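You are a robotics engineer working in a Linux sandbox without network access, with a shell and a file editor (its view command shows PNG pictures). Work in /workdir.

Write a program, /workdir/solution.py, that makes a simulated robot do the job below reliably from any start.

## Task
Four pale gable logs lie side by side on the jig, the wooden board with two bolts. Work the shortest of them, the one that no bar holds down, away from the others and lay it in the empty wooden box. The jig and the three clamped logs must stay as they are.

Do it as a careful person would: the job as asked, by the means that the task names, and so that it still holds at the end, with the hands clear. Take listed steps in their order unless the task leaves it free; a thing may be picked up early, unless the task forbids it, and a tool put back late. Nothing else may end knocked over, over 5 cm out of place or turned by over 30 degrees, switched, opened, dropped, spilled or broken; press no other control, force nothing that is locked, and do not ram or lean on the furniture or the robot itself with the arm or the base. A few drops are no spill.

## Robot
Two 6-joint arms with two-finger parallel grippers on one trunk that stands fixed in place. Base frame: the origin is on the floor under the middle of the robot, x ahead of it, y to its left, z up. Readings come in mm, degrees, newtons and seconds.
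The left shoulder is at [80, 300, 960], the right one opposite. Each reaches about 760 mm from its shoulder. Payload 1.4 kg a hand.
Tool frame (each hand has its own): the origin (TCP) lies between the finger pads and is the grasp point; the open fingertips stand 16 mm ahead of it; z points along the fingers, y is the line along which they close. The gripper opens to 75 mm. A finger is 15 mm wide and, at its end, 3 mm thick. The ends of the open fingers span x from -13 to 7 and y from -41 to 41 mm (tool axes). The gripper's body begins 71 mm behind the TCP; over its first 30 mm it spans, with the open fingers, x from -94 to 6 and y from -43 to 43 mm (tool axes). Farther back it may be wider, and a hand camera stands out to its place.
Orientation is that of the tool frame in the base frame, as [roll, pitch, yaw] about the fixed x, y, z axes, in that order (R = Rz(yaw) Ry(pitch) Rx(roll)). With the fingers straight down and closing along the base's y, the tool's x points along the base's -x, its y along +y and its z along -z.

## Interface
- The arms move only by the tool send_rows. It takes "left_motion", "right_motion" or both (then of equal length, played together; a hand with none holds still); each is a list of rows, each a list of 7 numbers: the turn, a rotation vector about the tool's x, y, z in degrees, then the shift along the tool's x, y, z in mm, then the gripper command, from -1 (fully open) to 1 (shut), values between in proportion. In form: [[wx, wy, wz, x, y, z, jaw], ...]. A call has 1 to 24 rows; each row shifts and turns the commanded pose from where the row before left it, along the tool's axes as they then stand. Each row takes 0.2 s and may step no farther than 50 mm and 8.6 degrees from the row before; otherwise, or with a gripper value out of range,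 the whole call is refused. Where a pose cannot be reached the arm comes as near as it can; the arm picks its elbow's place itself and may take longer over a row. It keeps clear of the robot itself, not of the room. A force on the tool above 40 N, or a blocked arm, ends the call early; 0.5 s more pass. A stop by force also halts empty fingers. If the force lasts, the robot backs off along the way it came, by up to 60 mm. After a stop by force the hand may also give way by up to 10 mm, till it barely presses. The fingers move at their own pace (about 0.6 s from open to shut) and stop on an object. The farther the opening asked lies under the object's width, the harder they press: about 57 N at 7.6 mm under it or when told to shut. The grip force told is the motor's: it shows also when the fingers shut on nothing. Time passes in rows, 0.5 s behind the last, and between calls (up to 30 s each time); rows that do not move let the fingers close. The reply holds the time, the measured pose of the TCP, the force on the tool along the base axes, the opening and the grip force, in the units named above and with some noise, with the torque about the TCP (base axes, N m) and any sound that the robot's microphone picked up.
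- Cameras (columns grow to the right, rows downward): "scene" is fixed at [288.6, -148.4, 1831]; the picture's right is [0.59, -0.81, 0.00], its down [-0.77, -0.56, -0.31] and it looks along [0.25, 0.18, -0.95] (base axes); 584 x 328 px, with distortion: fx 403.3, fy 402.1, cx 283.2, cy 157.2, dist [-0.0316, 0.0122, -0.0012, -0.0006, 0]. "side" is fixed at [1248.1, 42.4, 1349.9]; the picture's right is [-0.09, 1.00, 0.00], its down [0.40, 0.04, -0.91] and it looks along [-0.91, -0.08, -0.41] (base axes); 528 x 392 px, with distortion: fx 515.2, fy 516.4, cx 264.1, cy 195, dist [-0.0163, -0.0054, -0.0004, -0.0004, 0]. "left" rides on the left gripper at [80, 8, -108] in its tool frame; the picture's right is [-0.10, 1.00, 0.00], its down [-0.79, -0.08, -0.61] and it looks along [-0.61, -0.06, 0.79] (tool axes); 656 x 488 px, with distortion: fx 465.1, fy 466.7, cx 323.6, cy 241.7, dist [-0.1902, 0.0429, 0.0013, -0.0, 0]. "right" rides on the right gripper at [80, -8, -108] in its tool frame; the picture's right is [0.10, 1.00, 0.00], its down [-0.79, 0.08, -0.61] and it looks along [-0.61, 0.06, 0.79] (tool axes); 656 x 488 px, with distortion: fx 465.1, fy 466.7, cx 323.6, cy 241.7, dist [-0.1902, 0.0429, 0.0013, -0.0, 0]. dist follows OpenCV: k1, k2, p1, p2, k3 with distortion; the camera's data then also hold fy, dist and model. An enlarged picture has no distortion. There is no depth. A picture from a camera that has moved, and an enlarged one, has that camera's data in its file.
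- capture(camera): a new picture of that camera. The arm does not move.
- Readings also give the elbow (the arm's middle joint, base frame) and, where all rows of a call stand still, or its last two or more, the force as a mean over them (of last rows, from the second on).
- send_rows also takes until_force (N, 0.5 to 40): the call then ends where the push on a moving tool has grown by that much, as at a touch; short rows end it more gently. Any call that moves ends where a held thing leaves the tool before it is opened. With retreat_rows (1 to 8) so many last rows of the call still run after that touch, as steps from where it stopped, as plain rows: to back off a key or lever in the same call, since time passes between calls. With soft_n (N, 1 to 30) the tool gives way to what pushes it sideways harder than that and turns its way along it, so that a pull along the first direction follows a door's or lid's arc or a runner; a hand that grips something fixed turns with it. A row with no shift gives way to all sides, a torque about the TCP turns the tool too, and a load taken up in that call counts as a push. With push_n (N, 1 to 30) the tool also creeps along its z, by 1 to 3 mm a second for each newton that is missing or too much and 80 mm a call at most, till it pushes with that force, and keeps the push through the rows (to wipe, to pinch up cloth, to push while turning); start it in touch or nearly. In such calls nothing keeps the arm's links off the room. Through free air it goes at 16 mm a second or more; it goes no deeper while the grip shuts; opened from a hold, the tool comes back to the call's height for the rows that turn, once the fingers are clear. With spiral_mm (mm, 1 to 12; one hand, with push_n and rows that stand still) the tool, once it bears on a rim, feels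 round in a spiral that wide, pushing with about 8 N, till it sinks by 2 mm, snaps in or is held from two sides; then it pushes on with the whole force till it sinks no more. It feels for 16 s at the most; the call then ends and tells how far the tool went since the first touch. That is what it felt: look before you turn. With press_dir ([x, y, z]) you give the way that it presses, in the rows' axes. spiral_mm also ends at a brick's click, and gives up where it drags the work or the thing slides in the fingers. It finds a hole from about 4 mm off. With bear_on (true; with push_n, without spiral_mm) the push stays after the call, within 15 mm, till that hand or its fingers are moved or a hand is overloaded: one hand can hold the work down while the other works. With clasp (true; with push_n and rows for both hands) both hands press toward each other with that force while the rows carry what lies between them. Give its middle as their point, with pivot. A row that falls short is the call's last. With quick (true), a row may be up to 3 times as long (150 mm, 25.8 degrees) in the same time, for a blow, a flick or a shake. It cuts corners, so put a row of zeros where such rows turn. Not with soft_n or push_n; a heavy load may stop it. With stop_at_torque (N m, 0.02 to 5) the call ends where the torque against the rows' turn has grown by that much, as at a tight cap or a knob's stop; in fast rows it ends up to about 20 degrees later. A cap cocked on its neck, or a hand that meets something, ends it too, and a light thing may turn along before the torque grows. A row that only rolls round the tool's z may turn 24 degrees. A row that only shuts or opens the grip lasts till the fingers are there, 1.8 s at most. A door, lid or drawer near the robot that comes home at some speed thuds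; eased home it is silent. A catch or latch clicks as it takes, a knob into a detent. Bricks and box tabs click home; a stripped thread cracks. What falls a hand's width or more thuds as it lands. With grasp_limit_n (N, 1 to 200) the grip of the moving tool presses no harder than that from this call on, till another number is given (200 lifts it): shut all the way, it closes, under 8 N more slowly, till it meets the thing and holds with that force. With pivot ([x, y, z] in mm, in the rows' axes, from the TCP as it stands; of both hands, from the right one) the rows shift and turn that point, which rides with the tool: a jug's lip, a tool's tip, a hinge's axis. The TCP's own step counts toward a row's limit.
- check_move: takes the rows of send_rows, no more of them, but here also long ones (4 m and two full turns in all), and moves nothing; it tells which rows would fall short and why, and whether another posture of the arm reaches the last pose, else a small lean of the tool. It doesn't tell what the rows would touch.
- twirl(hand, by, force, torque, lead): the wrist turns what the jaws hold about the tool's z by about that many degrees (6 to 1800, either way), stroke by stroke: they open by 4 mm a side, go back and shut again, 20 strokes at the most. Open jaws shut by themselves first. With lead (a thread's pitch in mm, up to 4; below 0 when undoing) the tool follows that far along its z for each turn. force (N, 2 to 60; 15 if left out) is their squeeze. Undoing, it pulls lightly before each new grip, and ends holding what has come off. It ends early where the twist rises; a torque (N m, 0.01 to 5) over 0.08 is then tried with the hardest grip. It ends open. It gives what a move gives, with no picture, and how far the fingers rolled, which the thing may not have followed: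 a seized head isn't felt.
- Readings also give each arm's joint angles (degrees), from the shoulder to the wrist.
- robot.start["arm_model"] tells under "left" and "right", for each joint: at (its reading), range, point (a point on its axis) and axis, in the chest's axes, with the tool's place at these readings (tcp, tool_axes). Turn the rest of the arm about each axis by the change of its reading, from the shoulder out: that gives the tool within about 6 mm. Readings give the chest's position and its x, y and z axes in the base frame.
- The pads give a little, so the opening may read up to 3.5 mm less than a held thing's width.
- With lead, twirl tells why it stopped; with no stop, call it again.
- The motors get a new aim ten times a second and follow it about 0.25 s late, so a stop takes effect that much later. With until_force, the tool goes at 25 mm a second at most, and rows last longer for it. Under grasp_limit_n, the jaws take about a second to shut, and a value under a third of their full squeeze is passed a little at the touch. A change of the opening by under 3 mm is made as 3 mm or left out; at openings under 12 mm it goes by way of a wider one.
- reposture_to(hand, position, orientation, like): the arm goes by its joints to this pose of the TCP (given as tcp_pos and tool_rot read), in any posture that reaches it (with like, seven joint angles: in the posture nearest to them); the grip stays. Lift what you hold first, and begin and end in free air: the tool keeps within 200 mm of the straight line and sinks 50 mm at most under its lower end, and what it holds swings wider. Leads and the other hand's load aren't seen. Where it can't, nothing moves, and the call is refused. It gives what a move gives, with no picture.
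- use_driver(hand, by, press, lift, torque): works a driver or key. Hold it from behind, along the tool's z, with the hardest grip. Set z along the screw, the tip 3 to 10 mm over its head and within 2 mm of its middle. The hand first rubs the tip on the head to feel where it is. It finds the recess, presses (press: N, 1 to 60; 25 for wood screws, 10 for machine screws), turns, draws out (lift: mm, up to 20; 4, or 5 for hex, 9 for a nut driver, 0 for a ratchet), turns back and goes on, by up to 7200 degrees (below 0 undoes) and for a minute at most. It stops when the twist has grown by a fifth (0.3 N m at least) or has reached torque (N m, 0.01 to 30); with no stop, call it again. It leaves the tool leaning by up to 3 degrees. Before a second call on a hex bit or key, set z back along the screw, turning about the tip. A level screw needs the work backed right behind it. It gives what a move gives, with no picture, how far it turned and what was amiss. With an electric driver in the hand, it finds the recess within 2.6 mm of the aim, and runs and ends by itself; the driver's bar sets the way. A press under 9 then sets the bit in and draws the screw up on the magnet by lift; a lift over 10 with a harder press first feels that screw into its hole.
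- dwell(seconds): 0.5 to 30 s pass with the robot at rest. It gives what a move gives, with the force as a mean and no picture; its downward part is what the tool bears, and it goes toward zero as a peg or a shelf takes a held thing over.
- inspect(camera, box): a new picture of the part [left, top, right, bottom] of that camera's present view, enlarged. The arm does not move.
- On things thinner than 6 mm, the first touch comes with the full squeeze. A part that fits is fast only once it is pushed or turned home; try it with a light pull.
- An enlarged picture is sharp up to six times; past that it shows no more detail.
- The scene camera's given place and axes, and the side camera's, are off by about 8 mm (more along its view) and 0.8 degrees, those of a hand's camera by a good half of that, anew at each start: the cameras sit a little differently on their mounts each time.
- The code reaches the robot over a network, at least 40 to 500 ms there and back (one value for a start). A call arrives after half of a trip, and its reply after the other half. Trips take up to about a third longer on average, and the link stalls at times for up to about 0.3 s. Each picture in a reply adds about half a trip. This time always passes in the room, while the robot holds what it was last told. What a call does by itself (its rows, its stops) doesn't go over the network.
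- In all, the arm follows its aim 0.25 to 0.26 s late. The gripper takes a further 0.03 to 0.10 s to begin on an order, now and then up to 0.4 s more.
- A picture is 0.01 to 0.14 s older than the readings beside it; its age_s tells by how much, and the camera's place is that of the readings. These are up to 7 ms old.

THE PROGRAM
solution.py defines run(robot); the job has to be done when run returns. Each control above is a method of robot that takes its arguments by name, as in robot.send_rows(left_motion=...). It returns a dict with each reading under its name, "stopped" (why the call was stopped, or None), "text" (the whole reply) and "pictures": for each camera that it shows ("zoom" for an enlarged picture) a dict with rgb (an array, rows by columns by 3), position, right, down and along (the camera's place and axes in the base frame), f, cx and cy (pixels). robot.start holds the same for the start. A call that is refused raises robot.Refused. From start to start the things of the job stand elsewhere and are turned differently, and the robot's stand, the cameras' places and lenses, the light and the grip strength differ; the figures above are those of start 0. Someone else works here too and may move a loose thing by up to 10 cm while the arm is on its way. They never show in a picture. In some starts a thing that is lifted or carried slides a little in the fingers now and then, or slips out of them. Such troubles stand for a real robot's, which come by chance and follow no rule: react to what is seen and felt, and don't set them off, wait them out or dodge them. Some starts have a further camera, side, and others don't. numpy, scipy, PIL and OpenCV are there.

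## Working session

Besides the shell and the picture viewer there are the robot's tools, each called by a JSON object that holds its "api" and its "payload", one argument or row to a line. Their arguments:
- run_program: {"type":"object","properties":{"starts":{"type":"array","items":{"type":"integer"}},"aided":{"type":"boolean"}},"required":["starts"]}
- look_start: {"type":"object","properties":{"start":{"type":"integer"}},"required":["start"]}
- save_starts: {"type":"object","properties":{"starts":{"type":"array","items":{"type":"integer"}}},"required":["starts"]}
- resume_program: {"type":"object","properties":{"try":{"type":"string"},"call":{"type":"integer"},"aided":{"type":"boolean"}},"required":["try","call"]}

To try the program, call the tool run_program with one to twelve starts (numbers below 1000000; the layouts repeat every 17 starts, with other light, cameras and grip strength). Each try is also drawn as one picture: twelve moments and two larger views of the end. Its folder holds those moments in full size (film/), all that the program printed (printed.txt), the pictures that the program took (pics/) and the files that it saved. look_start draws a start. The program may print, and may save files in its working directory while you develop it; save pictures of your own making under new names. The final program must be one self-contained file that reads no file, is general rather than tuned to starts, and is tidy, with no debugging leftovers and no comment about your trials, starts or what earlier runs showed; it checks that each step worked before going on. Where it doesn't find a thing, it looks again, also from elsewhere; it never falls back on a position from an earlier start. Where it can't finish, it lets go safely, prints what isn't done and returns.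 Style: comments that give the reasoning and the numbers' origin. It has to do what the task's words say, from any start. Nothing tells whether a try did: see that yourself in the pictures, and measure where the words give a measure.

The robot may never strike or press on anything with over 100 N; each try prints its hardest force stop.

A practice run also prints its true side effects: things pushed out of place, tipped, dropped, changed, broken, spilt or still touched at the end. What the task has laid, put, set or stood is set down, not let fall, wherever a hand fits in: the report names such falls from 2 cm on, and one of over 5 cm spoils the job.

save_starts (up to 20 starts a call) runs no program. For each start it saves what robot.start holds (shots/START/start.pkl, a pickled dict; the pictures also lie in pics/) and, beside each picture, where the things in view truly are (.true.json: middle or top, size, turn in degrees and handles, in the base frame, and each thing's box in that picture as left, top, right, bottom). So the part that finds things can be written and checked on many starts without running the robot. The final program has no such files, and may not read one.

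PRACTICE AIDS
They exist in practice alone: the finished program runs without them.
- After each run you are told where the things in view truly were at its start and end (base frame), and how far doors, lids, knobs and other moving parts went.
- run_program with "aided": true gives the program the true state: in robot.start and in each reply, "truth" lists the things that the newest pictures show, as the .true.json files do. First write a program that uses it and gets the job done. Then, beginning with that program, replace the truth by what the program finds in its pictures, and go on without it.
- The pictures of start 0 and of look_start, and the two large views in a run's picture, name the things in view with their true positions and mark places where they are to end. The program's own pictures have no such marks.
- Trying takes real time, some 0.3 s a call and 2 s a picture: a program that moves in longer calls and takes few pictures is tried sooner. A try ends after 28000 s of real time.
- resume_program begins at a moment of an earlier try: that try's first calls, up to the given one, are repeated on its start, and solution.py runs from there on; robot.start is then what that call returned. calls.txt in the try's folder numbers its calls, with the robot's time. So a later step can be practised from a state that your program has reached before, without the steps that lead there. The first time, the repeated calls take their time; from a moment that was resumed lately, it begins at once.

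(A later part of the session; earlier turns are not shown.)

```bash
cd /workdir && cat src/10_head.py src/20_things.py src/35_hand.py src/40_arm.py
```

```text
"""Takes the shortest gable log from the jig and lays it in the wooden box.

The log lies flush against the clamped ones, so no finger fits beside it. Shut fingertips first
draw it out of the row along its length; then it is gripped across its sides and set down in
the box. Where one arm can't reach both, the log is laid on the bench for the other.

Jig, box and log are found by fitting their edges to the pictures. The arms' readings are
centimetres off, so on the way to each touch the hand's camera sights the things again. After
each step the program looks how things stand and plans from that, which also serves when the
log has been moved or has slipped.

Lengths are in mm and angles in degrees, in the base frame unless said otherwise.
"""
import itertools

import cv2
import numpy as np
from scipy.ndimage import map_coordinates
from scipy.spatial.transform import Rotation

UP = np.array([0.0, 0.0, 1.0])
RNG = np.random.default_rng(0)


# --------------------------------------------------------------------------- poses
# A pose is a 4 x 4 matrix; most helpers also take stacks of them.

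def turn(rotvec):
    v = np.asarray(rotvec, float)
    return Rotation.from_rotvec(v.reshape(-1, 3)).as_matrix().reshape(v.shape[:-1] + (3, 3))


def rotvec_of(R):
    return Rotation.from_matrix(R.reshape(-1, 3, 3)).as_rotvec().reshape(R.shape[:-1])


def pose(p=(0, 0, 0), R=np.eye(3)):
    p = np.asarray(p, float)
    T = np.zeros(np.broadcast_shapes(p.shape[:-1], R.shape[:-2]) + (4, 4))
    T[..., :3, :3], T[..., :3, 3], T[..., 3, 3] = R, p, 1
    return T


def about(axis, degrees):
    """Turn about axis 0, 1 or 2."""
    return turn(np.radians(degrees)[..., None] * np.eye(3)[axis])


def flat(p, yaw):
    return pose(p, about(2, yaw))


def inv(T):
    return np.linalg.inv(T)


def apply(T, points):
    """Points (n, 3) under a pose, or under each pose of a stack."""
    return np.asarray(points) @ np.swapaxes(T[..., :3, :3], -1, -2) + T[..., None, :3, 3]


def shifted(T, d):
    return pose(d) @ T


def yaw_of(T):
    return np.degrees(np.arctan2(T[..., 1, 0], T[..., 0, 0]))


def distance(A, B):
    return np.linalg.norm(A[..., :3, 3] - B[..., :3, 3], axis=-1)


def between(A, B, step, degrees):
    """Poses on the straight way from A (left out) to B, at most a step and so many degrees apart."""
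    w = rotvec_of(B[:3, :3] @ A[:3, :3].T)
    count = int(max(distance(A, B) / step, np.degrees(np.linalg.norm(w)) / degrees)) + 1
    part = np.arange(1, count + 1)[:, None] / count
    return pose(A[:3, 3] + part * (B - A)[:3, 3], turn(part * w) @ A[:3, :3])


def pointing(heading, lean):
    """Tool axes with the fingers down, leaning toward the heading and closing across it."""
    return about(2, heading) @ about(1, 180 - np.asarray(lean))


def grid(*axes):
    return np.stack([a.ravel() for a in np.meshgrid(*axes, indexing="ij")], -1)


# --------------------------------------------------------------------------- the things
CORNERS = grid([-1, 1], [-1, 1], [-1, 1])
EDGES = np.array([(a, b) for a, b in itertools.combinations(CORNERS, 2) if np.sum(a != b) == 1])


def along_edges(edges, step):
    """Points a step apart on the edges, and the direction of the edge at each."""
    at, along = [], []
    for a, b in edges:
        length = np.linalg.norm(b - a)
        steps = np.arange(1.0, length - 0.9, step)
        at.append(a + steps[:, None] * (b - a) / length)
        along.append(np.tile((b - a) / length, (len(steps), 1)))
    return np.concatenate(at), np.concatenate(along)


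class Shape:
    """A thing made of blocks (pose, size). Its edges are those of the blocks in outline.
    It differs from its surroundings in being brighter, and by its tint warmer or paler."""

    def __init__(self, blocks, outline=None, tint=1.5):
        self.tint = tint
        self.into = inv(np.array([T for T, _ in blocks]))
        self.half = np.array([size for _, size in blocks], float)[:, None] / 2
        self.size = blocks[0][1]
        upper = EDGES[(EDGES[..., 2] > 0).all(1)]
        self.edges = np.concatenate([apply(T, (EDGES if size[2] else upper) * size / 2)
                                     for T, size in outline or blocks])
        # The upper edges show from any camera above, so one set of them serves a whole search.
        self.upper = np.concatenate([apply(T, upper * size / 2) for T, size in outline or blocks])
        at, along = along_edges(self.upper, 1)
        shows = np.nonzero(~self.hides(np.eye(4), 1000 * UP, at))[0]
        chosen = shows[np.linspace(0, len(shows) - 1, 48).astype(int)]
        self.top = at[chosen], along[chosen]
        # Points well inside the first block, and points just beside it, for comparing colours.
        T, size = (outline or blocks)[0]
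        self.inside = apply(T, grid([-0.3, 0, 0.3], [-0.22, 0.22], [0.5]) * size)
        self.beside = apply(T, np.delete(grid([-1, 0, 1], [-1, 0, 1], [0]), 4, 0) * (size / 2 + 14))

    def gap(self, T, points, sideways=False):
        """Distance of the points from the thing standing at T; negative inside it.
        Sideways, a block whose top lies lower than the point does not count."""
        least = np.inf
        for into, half in zip(self.into @ inv(T), self.half):
            local = into[:3, :3] @ points.reshape(-1, 3).T + into[:3, 3:]
            d = np.abs(local) - half.T
            d = np.sqrt((np.maximum(d, 0) ** 2).sum(0)) + np.minimum(d.max(0), 0)
            least = np.minimum(least, np.where(sideways & (local[2] > half[0, 2]), np.inf, d))
        return least.reshape(points.shape[:-1])

    def cast(self, T, starts, ends, shrink=0.0):
        """At what part of its length each ray first meets the thing (slab test on each block)."""
        into = self.into @ inv(T)
        start = apply(into, starts)
        ray = apply(into, ends) - start + 1e-9
        a, b = (shrink - self.half - start) / ray, (self.half - shrink - start) / ray
        enter, leave = np.minimum(a, b).max(-1), np.maximum(a, b).min(-1)
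        return np.where((enter < leave) & (leave > 0), enter, np.inf).min(0)

    def hides(self, T, eye, points):
        """Which points lie behind the thing. Shrunk a little, a block leaves its own edges in sight."""
        return self.cast(T, [eye], points, 0.3) < 1


class Group:
    """Several things as one, in the axes of a pose T, with the members of a Shape that fit() needs."""

    def __init__(self, things, T):
        self.things = [(shape, inv(T) @ where) for shape, where in things]
        self.edges = np.concatenate([apply(where, shape.edges) for shape, where in self.things])

    def hides(self, T, eye, points):
        return np.any([shape.hides(T @ where, eye, points) for shape, where in self.things], axis=0)


def block(x, y, z, yaw, *size):
    return flat([x, y, z], yaw), np.array(size, float)


# The sizes below (mm) are those of the parts themselves, measured by fitting blocks to enlarged
# pictures of them. Where the parts stand is found anew each time.
BENCH_Z = 870.0

# The loose log, along its x: on its broad side, and on its narrow side as a fall may leave it.
LOGS = [Shape([block(0, 0, 0, 0, 106.7, *section)], tint=-1.0) for section in ((18.8, 14), (14, 18.8))]

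# The jig, from the middle of the board's top; x runs across the board, away from the loose log.
JIG_PARTS = [
    block(-65.7, -49.2, 7, -59.8, 177, 19.3, 14),   # the three clamped logs
    block(-48.8, -39.4, 7, -59.8, 248, 19.4, 14),
    block(-32.0, -29.4, 7, -59.8, 318, 19.5, 14),
    block(-7.7, -32.7, 20.2, -32.7, 171, 27, 12.2),  # hold-down bar
    block(49.5, -69.4, 7, -120.3, 70, 24, 14),       # heel blocks
    block(-3.6, -159.2, 7, -60, 36, 21, 14),
]
JIG_BOLTS = [block(-5, -35, 38, 0, 20, 26, 32), block(-16.7, -134, 27, 0, 6, 6, 54)]
# Of the board only the upper edges show clearly, so its outline has no thickness.
JIG = Shape([block(0.7, 0, -4.5, -0.3, 185, 356, 9)] + JIG_PARTS + JIG_BOLTS,
            [block(0.7, 0, 0, -0.3, 185, 356, 0)] + JIG_PARTS)
JIG_REST = pose([0, 0, 16.4], about(1, -4.5))  # a runner under its far half tilts the board
LOG_IN_ROW = flat([-82.2, -58.8, 7], -59.8)    # the shortest log, flush beside the clamped ones

# The box, from the middle of its underside: walls of 7, a floor of 5.
BOX_INSIDE = np.array([225.5, 126.0])
BOX = Shape([block(0, 0, 2.5, 0, 240, 140, 5)]
            + [block(s * 116.4, 0, 30, 0, 7.2, 140, 60) for s in (-1, 1)]
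            + [block(0, s * 66.5, 30, 0, 240, 7, 60) for s in (-1, 1)],
            [block(0, 0, 30, 0, 240, 140, 60), block(0, 0, 32.5, 0, *BOX_INSIDE, 55)])


# --------------------------------------------------------------------------- the hand's shape
# Outline of one finger as the hand's camera sees it (tool axes, y from the finger's inner face):
# down the far edge of the pad, round the tip and up the outer edge. Measured from pictures.
FINGER_OUTLINE = np.array([[-44.1, 1.5, -30.0], [-7.7, -0.4, 12.2], [4.9, 0.0, 15.3],
                           [7.2, 1.8, 12.2], [7.7, 6.4, -14.8], [8.0, 19.0, -45.7]])
TIP = np.array([4.5, 0.0, 15.5])  # the corner that is lowest when the hand leans outward


def both_fingers(points, width):
    return [(points + [0, width / 2, 0]) * [1, side, 1] for side in (-1, 1)]


class OpenFingers:
    """The open fingers' outline, with the members of a Shape that fit() needs."""

    def __init__(self, width):
        self.edges = np.array([pair for line in both_fingers(FINGER_OUTLINE, width)
                               for pair in zip(line, line[1:])])

    def hides(self, T, eye, points):
        return np.zeros(len(points), bool)


def mask_fingers(photo, tool, width):
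    """Marks what the fingers and the gripper's body cover as blind."""
    end = np.r_[FINGER_OUTLINE[1:5], [[-28, 0, -12], [8, 0, -15]]]
    root = np.r_[end[-3:], [[8, 25, -56], [8, 25, -66], [8, 0, -66], [-70, 0, -56], [-70, 25, -56]]]
    body = grid([10, -70], [-80, 80], [-60, -75])
    cover = np.zeros(photo.blind.shape, np.uint8)
    for part in [*both_fingers(end, width), *both_fingers(root, width), body]:
        cv2.fillConvexPoly(cover, cv2.convexHull(np.int32(photo.project(apply(tool, part)))), 1)
    photo.blind |= cv2.dilate(cover, np.ones((7, 7), np.uint8)) > 0


def fingertips(width):
    """The ends of the fingers, 4 mm up from the tips, where they pass beside a log."""
    return np.concatenate(both_fingers(grid([-8, 6], [0, 4.5], [11.0]), width))


def hand_points(width):
    """Points on the rest of the hand (tool axes): the fingers, which widen toward their roots,
    the body as the data sheet gives it, and the camera, a 24 mm cube on a stalk."""
    finger = [[x, y, z] for z, y, far in ((-8, 6, -25), (-22, 10, -37), (-34, 14, -48), (-46, 19, -60), (-58, 28, -70))
              for x in (far, 8)]
    middle = [[8, 0, z] for z in (-22, -34, -46)]
    body = grid([-98, -45, 10], [-45, -22, 0, 22, 45], [-60, -80, -100])
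    camera = grid([74, 98], [-20, 0, 20], [-126, -102])
    stalk = np.linspace([10, 0, -118], [62, 0, -112], 4)
    return np.concatenate([*both_fingers(np.array(finger), width), middle, body, camera, stalk])


# --------------------------------------------------------------------------- an arm
class Setback(Exception):
    """A step did not go as it should; the job takes stock and plans anew."""


# Measured by stepping the joints to and fro: friction holds each until its aim is this many
# degrees away (the shoulder more as the arm reaches out), which makes up to 9 mm at the tool.
SLACK = np.array([0.22, 0.3, 0.3, 0.35, 0.33, 0.28])
SHOULDER_SLACK = np.array([0, 0.55, 0, 0, 0, 0])
ELBOW_STRAIGHT, ELBOW_LEAST = 14.0, 33.0  # readings; near the straight elbow small steps go astray
# Measured with the hand's camera: when the elbow moves fast near there, the hand strays from its
# readings by up to 55 mm for 2 s. At 1.4 degrees a row it keeps to them even at the least bend.
# A row may turn the elbow by this much times the square of its bend, which is 0.8 degrees there.
ELBOW_PACE = 0.0022
FULL_OPENING = 75.0


class Arm:
    """Moves one arm between poses in the room, and knows how far its readings are off."""

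    def __init__(self, robot, side):
        self.robot, self.side = robot, side
        model = robot.start["arm_model"][side]
        chest = pose(robot.start["chest position"], np.array(robot.start["chest axes"]).T)
        ranges = np.array(model["range"], float)
        self.real = ranges[:, 1] > ranges[:, 0]  # the list holds a joint that this arm lacks
        self.low, self.high = (ranges[self.real] + [3, -3]).T
        self.low[2] = ELBOW_LEAST
        self.at = np.array(model["at"])[self.real]
        axes = np.array(model["axis"])[self.real] @ chest[:3, :3].T
        self.axes = axes / np.linalg.norm(axes, axis=1, keepdims=True)
        self.points = apply(chest, np.array(model["point"])[self.real])
        self.tool_at = chest @ pose(model["tcp"], Rotation.from_matrix(np.array(model["tool_axes"]).T).as_matrix())
        self.error = np.eye(4)  # true minus read position, and the turn from read to true axes
        self.jaw = -1.0
        self.given_mount = self.true_mount = None
        self.note(robot.start)
        self.aim, self.aim_joints = self.reading, self.joints  # what the arm was last told
        self.aim_known = True

    def note(self, reply):
        self.joints = np.array(reply[self.side + "_joint angles"])[self.real]
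        axes = Rotation.from_euler("xyz", reply[self.side + "_tool_rot"], degrees=True).as_matrix()
        self.reading = pose(reply[self.side + "_tcp_pos"], axes)
        self.width = reply[self.side + "_width"]

    @property
    def tool(self):
        """Where the tool is in the room, as well as that is known."""
        return pose(self.reading[:3, 3] + self.error[:3, 3], self.error[:3, :3] @ self.reading[:3, :3])

    @tool.setter
    def tool(self, T):
        self.error = pose(T[:3, 3] - self.reading[:3, 3], T[:3, :3] @ self.reading[:3, :3].T)

    def as_read(self, T):
        return pose(T[..., :3, 3] - self.error[:3, 3], self.error[:3, :3].T @ T[..., :3, :3])

    def forward(self, joints):
        """The tool's pose at these joint angles, and its Jacobian (turn above shift, per radian)."""
        T, axes, points = pose(np.zeros(joints.shape[:-1] + (3,))), [], []
        for axis, point, angle in zip(self.axes, self.points, np.radians(joints - self.at).T):
            axes.append(T[..., :3, :3] @ axis)
            points.append(T[..., :3, :3] @ point + T[..., :3, 3])
            R = turn(angle[..., None] * axis)
            T = T @ pose(point - R @ point, R)
        T = T @ self.tool_at
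        return T, np.stack([np.concatenate([a, np.cross(a, T[..., :3, 3] - p)], -1) for a, p in zip(axes, points)], -1)

    def solve(self, T, joints):
        """Joint angles within the limits that come nearest to T, and by how much they miss it
        (mm plus degrees). Where it is out of reach, the axes give way rather than the position."""
        weights = np.array([25, 25, 25, 1, 1, 1.0])
        for _ in range(9):
            now, J = self.forward(joints)
            miss = np.concatenate([rotvec_of(T[..., :3, :3] @ np.swapaxes(now[..., :3, :3], -1, -2)),
                                   T[..., :3, 3] - now[..., :3, 3]], -1)
            J = np.swapaxes(J, -1, -2) * weights
            urge = (J @ (weights * miss)[..., None])[..., 0]
            for _ in range(2):  # a joint that is driven against its limit drops out
                step = np.linalg.solve(J @ np.swapaxes(J, -1, -2) + 10 * np.eye(6), urge[..., None])[..., 0]
                free = ~(((joints <= self.low) & (step < 0)) | ((joints >= self.high) & (step > 0)))
                J, urge = J * free[..., None], urge * free
            step /= np.maximum(np.abs(step).max(-1, keepdims=True) / 0.6, 1)
            joints = np.clip(joints + np.degrees(step), self.low, self.high)
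        return joints, np.linalg.norm(miss[..., 3:], axis=-1) + np.degrees(np.linalg.norm(miss[..., :3], axis=-1))

    def strain(self, poses):
        """By how many degrees the tool's axes would have to give way 15 mm beyond and above each pose."""
        poses = shifted(poses, self.error[:3, 3] * [-1, -1, 0])
        out = (poses[:, :3, 3] - self.points[0]) * [1, 1, 0]
        beyond = shifted(poses, 15 * (out / np.linalg.norm(out, axis=1, keepdims=True) + UP))
        return self.solve(beyond, np.tile(self.at, (len(poses), 1)))[1]

    def send(self, aims, **options):
        """Sends the poses as rows, each a step from the one before."""
        steps = inv([self.aim, *aims[:-1]]) @ aims
        rows = [[*map(float, np.degrees(rotvec_of(S[:3, :3]))), *map(float, S[:3, 3]), self.jaw] for S in steps]
        for i in range(0, len(rows), 24):
            reply = self.robot.send_rows(**{self.side + "_motion": rows[i:i + 24]}, **options)
            self.note(reply)
            if reply["stopped"]:
                self.aim, self.aim_joints, self.aim_known = self.reading, self.joints, False
                raise Setback(f"the {self.side} arm was stopped: {reply['stopped']}")
        self.aim = aims[-1]

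    def renew_aim(self):
        """Rows are relative, and a stop leaves the arm's aim known to some millimetres only.
        Sending it to the very pose it has makes the aim exact again. For free air."""
        aim, angles = self.reading, np.zeros(len(self.real))
        angles[self.real] = self.joints
        self.note(self.robot.reposture_to(
            hand=self.side, position=aim[:3, 3].tolist(), like=angles.tolist(),
            orientation=Rotation.from_matrix(aim[:3, :3]).as_euler("xyz", degrees=True).tolist()))
        self.aim, self.aim_joints, self.aim_known = aim, angles[self.real], True

    def move(self, *targets, step=30.0):
        """Straight from target to target, a step per row (0.2 s) at most, each joint's aim leading by its slack."""
        joints, here, aims = self.joints, self.reading, [self.aim]
        lead = np.clip(self.aim_joints - joints, -2 * SLACK - SHOULDER_SLACK, 2 * SLACK + SHOULDER_SLACK)
        for target in map(self.as_read, targets):
            for T in between(here, target, step, 5.0):
                before, joints = joints, self.solve(T, joints)[0]
                way = np.sign(joints - before) * (np.abs(joints - before) > 0.08)
                slack = SLACK + SHOULDER_SLACK * abs(np.sin(np.radians(joints[1])))
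                lead = np.where((way != 0) & (way * lead < slack), way * slack, lead)
                bend = max(min(before[2], joints[2]), ELBOW_LEAST) - ELBOW_STRAIGHT
                rows = int(abs(joints[2] - before[2]) / (ELBOW_PACE * bend ** 2)) + 1
                course = np.clip(np.linspace(before, joints, rows + 1)[1:] + lead, self.low - 2, self.high + 2)
                for aim in self.forward(course)[0]:
                    aims.extend(between(aims[-1], aim, 48.0, 8.0))  # a row's limits
            here = target
        self.send(np.array(aims[1:]))
        self.aim_joints = course[-1]

    def settle(self, target, across, height, step=10.0):
        """Moves until the readings agree with the target within so many mm across and in height."""
        for tries_left in range(5, -1, -1):
            miss = (self.tool - target)[:3, 3]
            if np.hypot(*miss[:2]) < across and abs(miss[2]) < height or not tries_left:
                return miss
            self.move(target, step=step)

    def open_to(self, width, force=200.0):
        """Sets the opening (0 shuts); the row lasts until the fingers are there. The arm first
        stops pressing, or it would spring onto the bench when the fingers let go."""
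        joints = self.joints
        self.send(between(self.aim, self.reading, 8.0, 2.0))
        self.aim_joints, self.jaw = joints, float(1 - 2 * width / FULL_OPENING)
        self.send(np.array([self.aim] * 2), grasp_limit_n=force)

    def calibrate(self):
        """The camera sits some millimetres off its given place. The open fingers show how far."""
        photo = Photo(self.robot.capture(camera=self.side)["pictures"][self.side])
        photo.camera = self.given_mount = self.true_mount = inv(self.reading) @ photo.camera
        F, share = fit(photo, OpenFingers(self.width), np.eye(4), [(photo.camera[:3, 3], 0.45, 5.0)], tries=4000)
        if share > 0.4:
            self.true_mount = inv(F) @ self.given_mount
        return share > 0.4

    def photo(self):
        self.note(self.robot.dwell(seconds=1.0))  # the hand comes to rest later than its readings
        photo = Photo(self.robot.capture(camera=self.side)["pictures"][self.side])
        self.reading = photo.camera @ inv(self.given_mount)
        photo.camera = self.tool @ self.true_mount
        mask_fingers(photo, self.tool, self.width)
        return photo
```

```bash
cd /workdir && cat src/30_vision.py src/60_eyes.py
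```

```text
# --------------------------------------------------------------------------- seeing
BINS = 12  # edge directions, 15 degrees apart


def edge_kernel(angle):
    """Answers 1 to a unit step whose normal has this angle; long, so that grain averages out."""
    y, x = np.mgrid[-9:10, -9:10].astype(np.float32)
    across, along = x * np.cos(angle) + y * np.sin(angle), y * np.cos(angle) - x * np.sin(angle)
    k = across * np.exp(-across ** 2 / 2 - along ** 2 / (2 * 3.2 ** 2))
    return (2 * k / np.abs(k).sum()).astype(np.float32)


KERNELS = [edge_kernel(np.pi * b / BINS) for b in range(BINS)]


class Photo:
    """A picture without distortion, its camera, and the straight edges found in it."""

    def __init__(self, picture):
        rgb = picture["rgb"]
        self.size = np.array(rgb.shape[1::-1])
        self.f, self.centre = picture["f"], np.array([picture["cx"], picture["cy"]])
        axes = np.array([picture[k] for k in ("right", "down", "along")]).T
        self.camera = pose(picture["position"], Rotation.from_matrix(axes).as_matrix())
        self.blind = np.ones(rgb.shape[:2], bool)
        self.blind[3:-3, 3:-3] = False
        if picture.get("dist") is not None:
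            def matrix(fy):
                return np.array([[self.f, 0, self.centre[0]], [0, fy, self.centre[1]], [0, 0, 1]])
            maps = cv2.initUndistortRectifyMap(matrix(picture.get("fy", self.f)), np.array(picture["dist"]),
                                               None, matrix(self.f), tuple(self.size), cv2.CV_32FC1)
            rgb = cv2.remap(rgb, *maps, cv2.INTER_CUBIC, borderMode=cv2.BORDER_REPLICATE)
        self.rgb = rgb
        # Logarithms make an edge as strong in a shadow as in the light; the 20 tames dark grain.
        lifted = rgb.astype(np.float32) + 20
        self.light = np.log(lifted.mean(2))
        self.warmth = np.log(lifted[..., 0] / lifted[..., 2])
        self.smooth = [cv2.GaussianBlur(image, (0, 0), 1) for image in (self.light, self.warmth)]
        self.find_edges()

    def find_edges(self):
        answers = np.array([np.hypot(cv2.filter2D(self.light, -1, k), cv2.filter2D(self.warmth, -1, k))
                            for k in KERNELS])
        best, strength = answers.argmax(0), answers.max(0)
        # Texture answers to every direction, a straight edge to one only.
        texture = cv2.GaussianBlur(np.sort(answers, 0)[2], (0, 0), 6)
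        trust = strength ** 2 / (strength ** 2 + (4 * texture) ** 2 + 0.02 ** 2)
        trust = 2 * trust - 1
        y, x = np.nonzero(trust > 0.25)
        b = best[y, x]
        before, here, after = (answers[(b + d) % BINS, y, x] for d in (-1, 0, 1))
        angle = (b + (after - before) / (4 * here - 2 * before - 2 * after + 1e-9)) * np.pi / BINS
        at, normal = np.c_[x, y], np.c_[np.cos(angle), np.sin(angle)]
        before, after = (self.read(strength, at + d * normal) for d in (-1, 1))
        crest = (here >= before) & (here > after)
        offset = (after - before) / (4 * here - 2 * before - 2 * after + 1e-9)
        # A first point that counts for nothing stands in where a picture has no edge of some direction.
        self.edge_at = np.r_[[[-99, -99]], (at + offset[:, None] * normal)[crest]].astype(np.float32)
        self.edge_angle, self.edge_trust = np.r_[0, angle[crest]], np.r_[0, trust[y, x][crest]]
        self.index_edges(self.edge_trust > 0)

    def index_edges(self, use):
        """For each direction and pixel, note the nearest edge point of about that direction."""
        w, h = self.size
        self.nearest = np.zeros((BINS, h, w), np.int32)
        x, y = np.clip(np.rint(self.edge_at), 0, self.size - 1).astype(int).T
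        for b in range(BINS):
            off = (self.edge_angle * BINS / np.pi - b + BINS / 2) % BINS - BINS / 2
            ids = np.nonzero(use & (np.abs(off) < 1.0))[0]
            empty = np.ones((h, w), np.uint8)
            empty[y[ids], x[ids]] = 0
            _, labels = cv2.distanceTransformWithLabels(empty, cv2.DIST_L2, 5, labelType=cv2.DIST_LABEL_PIXEL)
            table = np.zeros(labels.max() + 1, np.int32)
            table[labels[y[ids], x[ids]]] = ids
            self.nearest[b] = table[labels]

    def disregard(self, things):
        """Drops the edges that these things account for, so that they can't pass for another's."""
        cover = np.zeros(self.blind.shape, np.uint8)
        for shape, T in things:
            at, _ = self.samples(shape, T, [t for t in things if t[0] is not shape], 10000, 1.0)
            cover[self.cells(self.project(apply(T, at)))] = 1
        cover = cv2.dilate(cover, cv2.getStructuringElement(cv2.MORPH_ELLIPSE, (5, 5))) > 0
        self.index_edges(~cover[self.cells(self.edge_at)] & (self.edge_trust > 0))
        self.blind |= cover

    @staticmethod
    def read(image, at):
        return map_coordinates(image, [at[..., 1], at[..., 0]], order=1, mode="nearest")

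    def pixels(self, local):
        return self.centre.astype(local.dtype) + self.f * local[..., :2] / np.maximum(local[..., 2:], 5)

    def project(self, points):
        return self.pixels(apply(inv(self.camera), points))

    def cells(self, at):
        x = np.clip(at[..., 0] + 0.5, 0, self.size[0] - 1).astype(np.int32)
        y = np.clip(at[..., 1] + 0.5, 0, self.size[1] - 1).astype(np.int32)
        return y, x

    def sees(self, points):
        return ~self.blind[self.cells(self.project(points))]

    def samples(self, shape, T, others=(), count=240, apart=3.0):
        """Points on the thing's edges in sight, evenly spread in the picture, and their directions."""
        at, along = along_edges(shape.edges, 0.5)
        world = apply(T, at)
        seen = self.sees(world) & (apply(inv(self.camera), world)[:, 2] > 20)
        for other, where in [(shape, T), *others]:
            seen &= ~other.hides(where, self.camera[:3, 3], world)
        at, along = at[seen], along[seen]
        if not len(at):
            return at, along
        run = np.cumsum(np.linalg.norm(self.project(apply(T, at + 0.5 * along)) - self.project(world[seen]), axis=1))
        chosen = np.searchsorted(run, np.arange(0, run[-1], max(run[-1] / count, apart)))
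        return at[chosen], along[chosen]

    def match(self, samples, poses):
        """For each pose and sample: its place in the camera's frame, the normal of its edge in
        the picture, the way to the nearest like edge, that edge's trust, and whether it shows."""
        M = (inv(self.camera) @ poses).astype(np.float32)
        at, along = (s.astype(np.float32) for s in samples)
        local = apply(M, at)
        here = self.pixels(local)
        ahead = self.pixels(apply(M, at + along)) - here
        angle = np.arctan2(ahead[..., 0], -ahead[..., 1])
        y, x = self.cells(here)
        ids = self.nearest[np.rint(angle * (BINS / np.pi)).astype(np.int32) % BINS, y, x]
        return local, angle, self.edge_at[ids] - here, self.edge_trust[ids], ~self.blind[y, x]

    def rate(self, samples, poses, tolerance):
        """The share of the samples that lie on an edge, for each pose. Samples that leave the
        view count a third, about what chance gives."""
        shares = []
        for i in range(0, len(poses), 4000):
            _, _, miss, trust, shows = self.match(samples, poses[i:i + 4000])
            near = trust / (1 + ((miss[..., 0] ** 2 + miss[..., 1] ** 2) / tolerance ** 2) ** 2)
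            shares.append(np.where(shows, near, 0.3).mean(1))
        return np.concatenate(shares)

    def tone(self, points, tint):
        cells = self.cells(self.project(points))
        return self.smooth[0][cells] + tint * self.smooth[1][cells]

    def contrast(self, shape, poses, allowance=0.0):
        """By how much the thing's middle outshines what lies around it, each less its allowance."""
        inside, beside = (self.tone(apply(poses, points), shape.tint) for points in (shape.inside, shape.beside))
        return np.sort(inside)[..., 1] - (beside - allowance).mean(-1)


def doubt(centre, *sources):
    """Covariance of a small turn about centre and a shift. Each source is a point, the standard
    deviations of turns about it (degrees) and those of shifts (mm), along the base axes."""
    total = 1e-10 * np.eye(6)
    for point, turns, shifts in sources:
        carry = np.eye(6)
        carry[3:, :3] = np.cross(np.eye(3), centre - point).T
        total += carry @ np.diag(np.r_[np.radians(turns) * np.ones(3), shifts * np.ones(3)] ** 2) @ carry.T
    return total


def nudged(T, twists):
    return pose(T[:3, 3] + twists[..., 3:], turn(twists[..., :3]) @ T[:3, :3])


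def pull(photo, samples, T, twists, weight, tolerances):
    """Gauss-Newton steps that draw each guess (a twist of T) onto the nearest edges."""
    for tolerance in tolerances:
        poses = nudged(T, twists)
        local, angle, miss, trust, shows = photo.match(samples, poses)
        nx, ny = np.cos(angle), np.sin(angle)
        depth = np.maximum(local[..., 2], 5)
        slope = np.stack([nx, ny, -(nx * local[..., 0] + ny * local[..., 1]) / depth], -1)
        slope = (slope * (photo.f / depth)[..., None]) @ photo.camera[:3, :3].T
        J = np.concatenate([np.cross(apply(poses, samples[0]) - poses[:, None, :3, 3], slope), slope], -1)
        w = shows * trust / (1 + (miss ** 2).sum(-1) / tolerance ** 2) ** 2 / (tolerance + 1.5) ** 2
        Jw = np.swapaxes(J * w[..., None], 1, 2)
        error = nx * miss[..., 0] + ny * miss[..., 1]
        twists = twists + np.linalg.solve(Jw @ J + weight, Jw @ error[..., None] - (twists @ weight)[..., None])[..., 0]
    return twists


def fit(photo, shape, T, sources, others=(), tries=20000):
    """The pose near T at which the thing's edges lie best on the picture's, and the share that do."""
    spread = doubt(T[:3, 3], *sources)
    weight = np.linalg.inv(spread)
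    few = photo.samples(shape, T, others, 90)
    if len(few[0]) < 12:
        return T, 0.0

    def best(samples, twists, tolerance, count):
        # A guess one standard deviation off must be 0.4 % better to win.
        merit = photo.rate(samples, nudged(T, twists), tolerance) - 0.004 * ((twists @ weight) * twists).sum(1)
        return twists[np.argsort(-merit)[:count]]

    twists = RNG.standard_normal((tries, 6)) @ np.linalg.cholesky(spread).T
    twists[0] = 0
    twists = best(few, twists, 8, 10 + tries // 80)
    twists = best(few, pull(photo, few, T, twists, weight, (12, 10, 8, 6, 5, 4, 3, 3, 2)), 2, 24)
    many = photo.samples(shape, nudged(T, twists[0]), others)
    if len(many[0]) < 12:
        return T, 0.0
    twists = best(many, pull(photo, many, T, twists, weight, (4, 3, 2, 2, 1.5, 1.5)), 1.5, 1)
    found = nudged(T, twists)
    return found[0], photo.rate(many, found, 2)[0]


def search(photo, shape, poses, tolerance, count, bonus=0.15):
    """The likeliest few of many poses, each drawn onto the edges within its plane; best first.
    Standing out from the surroundings earns up to the bonus; it is small, since glare does so too."""
    def merit(T, tolerance):
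        return photo.rate(shape.top, T, tolerance) + bonus * np.tanh(np.maximum(photo.contrast(shape, T), 0))

    poses = poses[photo.sees(apply(poses, shape.inside[[0, 1, -2, -1]])).sum(1) > 1]  # at least half in view
    if not len(poses):
        return []
    merits, found = merit(poses, tolerance), []
    for _ in range(4 * count):
        T = poses[merits.argmax()]
        merits[(distance(poses, T) < 20) & (poses[:, :3, 0] @ T[:3, 0] > 0.95)] = -1
        weight = np.linalg.inv(doubt(T[:3, 3], (T[:3, 3], [0.5, 0.5, 4], [8, 8, 6])))
        twist = pull(photo, shape.top, T, np.zeros((1, 6)), weight, tolerance * np.array([1, 1, 0.6, 0.6, 0.4]))
        found.append(nudged(T, twist[0]))
    found = np.array(found)
    found = found[np.argsort(-merit(found, 0.5 * tolerance))]
    return [T for i, T in enumerate(found) if not any(alike(T, other) for other in found[:i])][:count]


def alike(A, B):
    return distance(A, B) < 8 and A[:3, 0] @ B[:3, 0] > 0.99


# --------------------------------------------------------------------------- finding the things
WORK_X, WORK_Y = (400, 850), (-520, 520)  # the part of the bench that is searched: what the arms reach
PARKS = {side: pose([310, sign * 370, 990], pointing(sign * 10, 10)) for side, sign in (("left", 1), ("right", -1))}


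def travel(bench, arm, goal, load=()):
    """Up, across and down to the goal, no higher than it takes to clear the things. An empty hand
    may be 20 mm off. One with a load has had a close look and is at most 10 off; it stays low,
    so that a log that slips doesn't fall far."""
    points = np.concatenate([hand_points(arm.width), fingertips(arm.width), np.reshape(load, (-1, 3))])
    lowest, clearance = max(arm.tool[2, 3], goal[2, 3]), 17 if len(load) else 32
    for height in np.arange(lowest, max(lowest + 1, BENCH_Z + 140), 4):
        A, B = (shifted(T, (height - T[2, 3]) * UP) for T in (arm.tool, goal))
        if len(bench.things()) == 2 and bench.gap(apply(between(A, B, 10, 5), points)).min() > clearance:
            break
    arm.move(A, B, goal)
    if not arm.aim_known:
        arm.renew_aim()


def camera_doubt(photo, name):
    """How far a camera is off, in degrees and mm: a fixed one (it has a name) as its data sheet
    says, and by up to 30 mm along its view; a hand's as far as the arm's readings."""
    return (0.8, np.hypot(8, 18 * photo.camera[:3, 2])) if name else (3, 12)


class Eyes:
    """Finds the things with the fixed cameras, and with the hands' where those fail."""

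    def __init__(self, robot, arms, bench):
        self.robot, self.arms, self.bench = robot, arms, bench
        self.fixed = {name: Photo(robot.start["pictures"][name])
                      for name in ("scene", "side") if name in robot.start["pictures"]}
        self.shares = {}      # how well each thing fitted when it was found
        self.expected = None  # where the log was last seen clearly, or was to be brought
        self.tried = []       # where it was taken to lie, each time since it was last gripped

    def zoom(self, name, points, border):
        """An enlarged picture of the points and a border (mm) around them, or None if out of view."""
        whole = self.fixed[name]
        at = whole.project(np.concatenate([points + d for d in ring(border)]))
        low, high = np.clip([at.min(0), at.max(0)], 0, whole.size).astype(int)
        if (high - low).min() < 12:
            return None
        return Photo(self.robot.inspect(camera=name, box=[*map(int, low), *map(int, high)])["pictures"]["zoom"])

    def fixed_views(self):
        """A whole picture from each fixed camera, with its name."""
        for name in self.fixed:
            yield Photo(self.robot.capture(camera=name)["pictures"][name]), name

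    def hand_views(self, target):
        """If the hands are free, the nearer one looks from 140 mm above the bench at the target,
        and then left, right and ahead."""
        for spot in np.array([target, [600, 200, 0], [600, -200, 0], [560, 0, 0]]):
            arm = min(self.arms, key=lambda arm: np.linalg.norm(arm.points[0] - spot))
            if any(distance(each.tool, PARKS[each.side]) > 30 for each in self.arms):
                return
            out = (spot - arm.points[0]) * [1, 1, 0]
            reach = np.linalg.norm(out)
            place = arm.points[0] * [1, 1, 0] + out / reach * np.clip(reach - 110, 300, 480) + (BENCH_Z + 140) * UP
            travel(self.bench, arm, pose(place, pointing(np.degrees(np.arctan2(out[1], out[0])), 5)))
            photo = arm.photo()
            travel(self.bench, arm, PARKS[arm.side])
            yield photo, None

    def anchor(self, photo, name, shape, T):
        """Corrects the picture's camera by a thing whose place is known."""
        sources = [(photo.camera[:3, 3], *camera_doubt(photo, name))]
        seen, share = fit(photo, shape, T, sources, self.bench.things(but=shape), 6000)
        if share > 0.45 and len(photo.samples(shape, seen)[0]) > 100:
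            photo.camera = T @ inv(seen) @ photo.camera
            return True
        return False

    def check(self, photo, name, shape, rest, guess):
        """Fits the jig or the box near a guess: its share of edges, and its pose on the bench."""
        if name:
            photo = self.zoom(name, apply(guess, shape.top[0]), 25)
        if photo is None:
            return 0.0, guess
        tilt, shift = camera_doubt(photo, name)
        sources = [(guess[:3, 3], [tilt, tilt, 2], shift)]
        T, share = fit(photo, shape, guess, sources, self.bench.things(but=shape), 8000)
        T = T @ inv(rest)
        return share, flat([*T[:2, 3], BENCH_Z], yaw_of(T)) @ rest

    def find(self, shape, rest, last, called):
        """True fits put 0.6 to 0.85 of the edges on the picture's, chance ones under 0.45."""
        best = (0.0, None) if last is None else self.check(None, "scene", shape, rest, last)
        if best[0] > 0.92 * self.shares.get(shape, 1):
            return best[1]
        poses = level_poses(np.arange(*WORK_X, 11), np.arange(*WORK_Y, 11), np.arange(0, 360, 6), BENCH_Z) @ rest
        target = np.array([600, 0, 0]) if last is None else last[:3, 3]
        for photo, name in itertools.chain(self.fixed_views(), self.hand_views(target)):
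            for guess in search(photo, shape, poses, 4 if name else 12, 6):
                best = max(best, self.check(photo, name, shape, rest, guess), key=lambda found: found[0])
                if best[0] > 0.65:
                    break
            if best[0] > 0.5:
                self.shares[shape] = best[0]
                return best[1]
        raise Setback(f"the {called} was not found")

    def find_box(self):
        self.bench.box = self.find(BOX, np.eye(4), self.bench.box, "box")

    def find_front(self):
        """The bench's front edge: of the long lines before the jig the last, since those of
        drawers and floor lie farther out."""
        bench = self.bench
        bench.overview = Photo(self.robot.capture(camera="scene")["pictures"]["scene"])
        nearest, y = apply(bench.jig, JIG.top[0])[:, 0].min(), bench.jig[1, 3] - 100
        lines = level_poses(np.arange(nearest - 180, nearest - 30, 1.0), [y], np.arange(-12, 12, 0.3), BENCH_Z)
        line = along_edges(np.array([[[0, -200, 0], [0, 200, 0]]]), 6)
        middle = np.array([nearest - 90, y, BENCH_Z])
        zooms = ((self.zoom(name, line[0] + middle, 60), name) for name in self.fixed)
        for photo, name in itertools.chain(zooms, self.hand_views(middle)):
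            if photo and (name or self.anchor(photo, None, JIG, bench.jig)):
                clear = lines[photo.rate(line, lines, 2 if name else 4) > 0.5]
                if len(clear):
                    bench.front = clear[clear[:, 0, 3].argmax()]
                    return
        raise Setback("the bench's front edge was not found")

    def log_in(self, photo, name, near, radius):
        """Fits of the log within a radius of a pose: for each its score, shape and pose."""
        bench = self.bench
        any(self.anchor(photo, name, shape, T) for _, shape, T in bench.things_near(near))
        photo.disregard(bench.things())
        # The long edges fix a guess well across the log, but hardly along it.
        slides = pose(grid(np.arange(-18, 19, 1.5), np.arange(-3, 3.1, 1.5), [0]))
        fits = []
        for shape, guess in itertools.product(LOGS, [*self.log_guesses(photo, near, radius, 5), near]):
            poses = bench.resting(shape, guess) @ slides
            for T in bench.ways_to_rest(shape, poses[log_scores(photo, bench, shape, poses).argmax()]):
                T, _ = fit(photo, shape, T, [(T[:3, 3], [2, 2, 1.5], [2.5, 2.5, 1.5])], bench.things(), 800)
                rest = min(bench.ways_to_rest(shape, T), key=lambda way: distance(way, T))
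                fits.append((log_scores(photo, bench, shape, T[None])[0], shape, rest))
        return fits

    def log_guesses(self, photo, near, radius, count):
        spots = grid(np.arange(*WORK_X, 4.0), np.arange(*WORK_Y, 4.0), [BENCH_Z])
        spots = spots[photo.sees(spots) & (np.linalg.norm((spots - near[:3, 3])[:, :2], axis=1) < radius)]
        spots[:, 2] = self.bench.ground(spots) + 7
        poses = flat(spots[:, None], np.arange(0, 180, 6)).reshape(-1, 4, 4)
        tolerance = max(2.0, 3.2 * photo.f / distance(photo.camera, near))  # 3.2 mm: half a step and half a turn
        return search(photo, LOGS[0], poses, tolerance, count, bonus=0.3)  # four edges alone tell little

    def merit(self, found):
        """Ranks a fit of the log; 0 if it is not to be believed. The log scores 0.6 to 0.9, in
        glare or shadow less. Wood grain and strips of bench seldom pass 0.6, so a lower score counts
        only where the log is expected. The clamped logs can look like one lying on them, up to 0.72."""
        score, shape, T = found
        off, jig = distance(T, self.expected), self.bench.jig
        on_logs = (inv(jig) @ T)[2, 3] > 16 and JIG.gap(jig, T[None, :3, 3])[0] < 15
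        # Each thing that speaks against it costs 15 %: the narrow side, on which only a fall leaves
        # the log; a place farther off than someone would move it; each time that place was tried in vain.
        in_vain = [distance(T, place) < 30 for place in self.tried]
        merit = score * 0.85 ** sum([shape is not LOGS[0], off > 130, on_logs, *in_vain])
        return merit * (score > 0.75 if on_logs else score > 0.6 or off < 40 and merit > 0.45)

    def find_log(self):
        """Looks where the log should be, and then wherever a camera shows something like it;
        a middling fit needs the longer search. True if the log was seen clearly."""
        bench = self.bench
        near = self.expected = bench.jig @ LOG_IN_ROW if self.expected is None else self.expected

        def fixed_looks():
            yield self.zoom("scene", near[None, :3, 3], 130), "scene", near, 70
            for photo, name in self.fixed_views():
                yield self.zoom(name, near[None, :3, 3], 170), name, near, 170
                photo.disregard(bench.things())
                for guess in self.log_guesses(photo, near, 400, 4):
                    yield self.zoom(name, guess[None, :3, 3], 130), name, guess, 30

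        fits = []
        for looks in (fixed_looks(), ((*view, near, 400) for view in self.hand_views(near[:3, 3]))):
            for photo, *where in looks:
                fits += filter(self.merit, self.log_in(photo, *where) if photo else [])
                if any(self.merit(found) > 0.68 for found in fits):
                    break
            if fits:
                best = score, bench.log_shape, bench.log = max(fits, key=self.merit)
                self.expected = bench.log if self.merit(best) > 0.68 else near
                self.tried.append(bench.log)
                return score > 0.6
        raise Setback("the log was not found")

    def survey(self):
        """Finds how everything stands now. True if the log was seen clearly."""
        bench = self.bench
        bench.jig = self.find(JIG, JIG_REST, bench.jig, "jig")
        self.find_box()
        if bench.front is None:
            self.find_front()
        return self.find_log()


def log_scores(photo, bench, shape, poses):
    """How well the log's top shows at each of some poses close together. Other things have long
    parallel edges too, so the short ends weigh nearly as much as the sides, and enough of both
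    must be in sight. And the log is paler than anything but the jig, which is of the same wood."""
    T = poses[len(poses) // 2]
    at, along = along_edges(shape.upper, 1.5)
    _, _, miss, trust, shows = photo.match((at, along), poses)
    for other, where in bench.things():
        shows = shows & ~other.hides(where, photo.camera[:3, 3], apply(T, at))
    tolerance = max(1.5, photo.f / distance(photo.camera, T))  # the edges are rounded by about 1 mm
    weight = np.where(np.abs(along[:, 0]) > 0.5, 1.0, 3.5) * shows
    found = trust / (1 + (np.linalg.norm(miss, axis=-1) / tolerance) ** 4)
    outline = (weight * found).sum(-1) / np.maximum(weight.sum(-1), 0.8 * len(at))
    on_jig = JIG.gap(bench.jig, apply(T, shape.beside)) < 20
    return outline * np.clip(3 * photo.contrast(shape, poses, 0.8 * on_jig), 0, 1)
```

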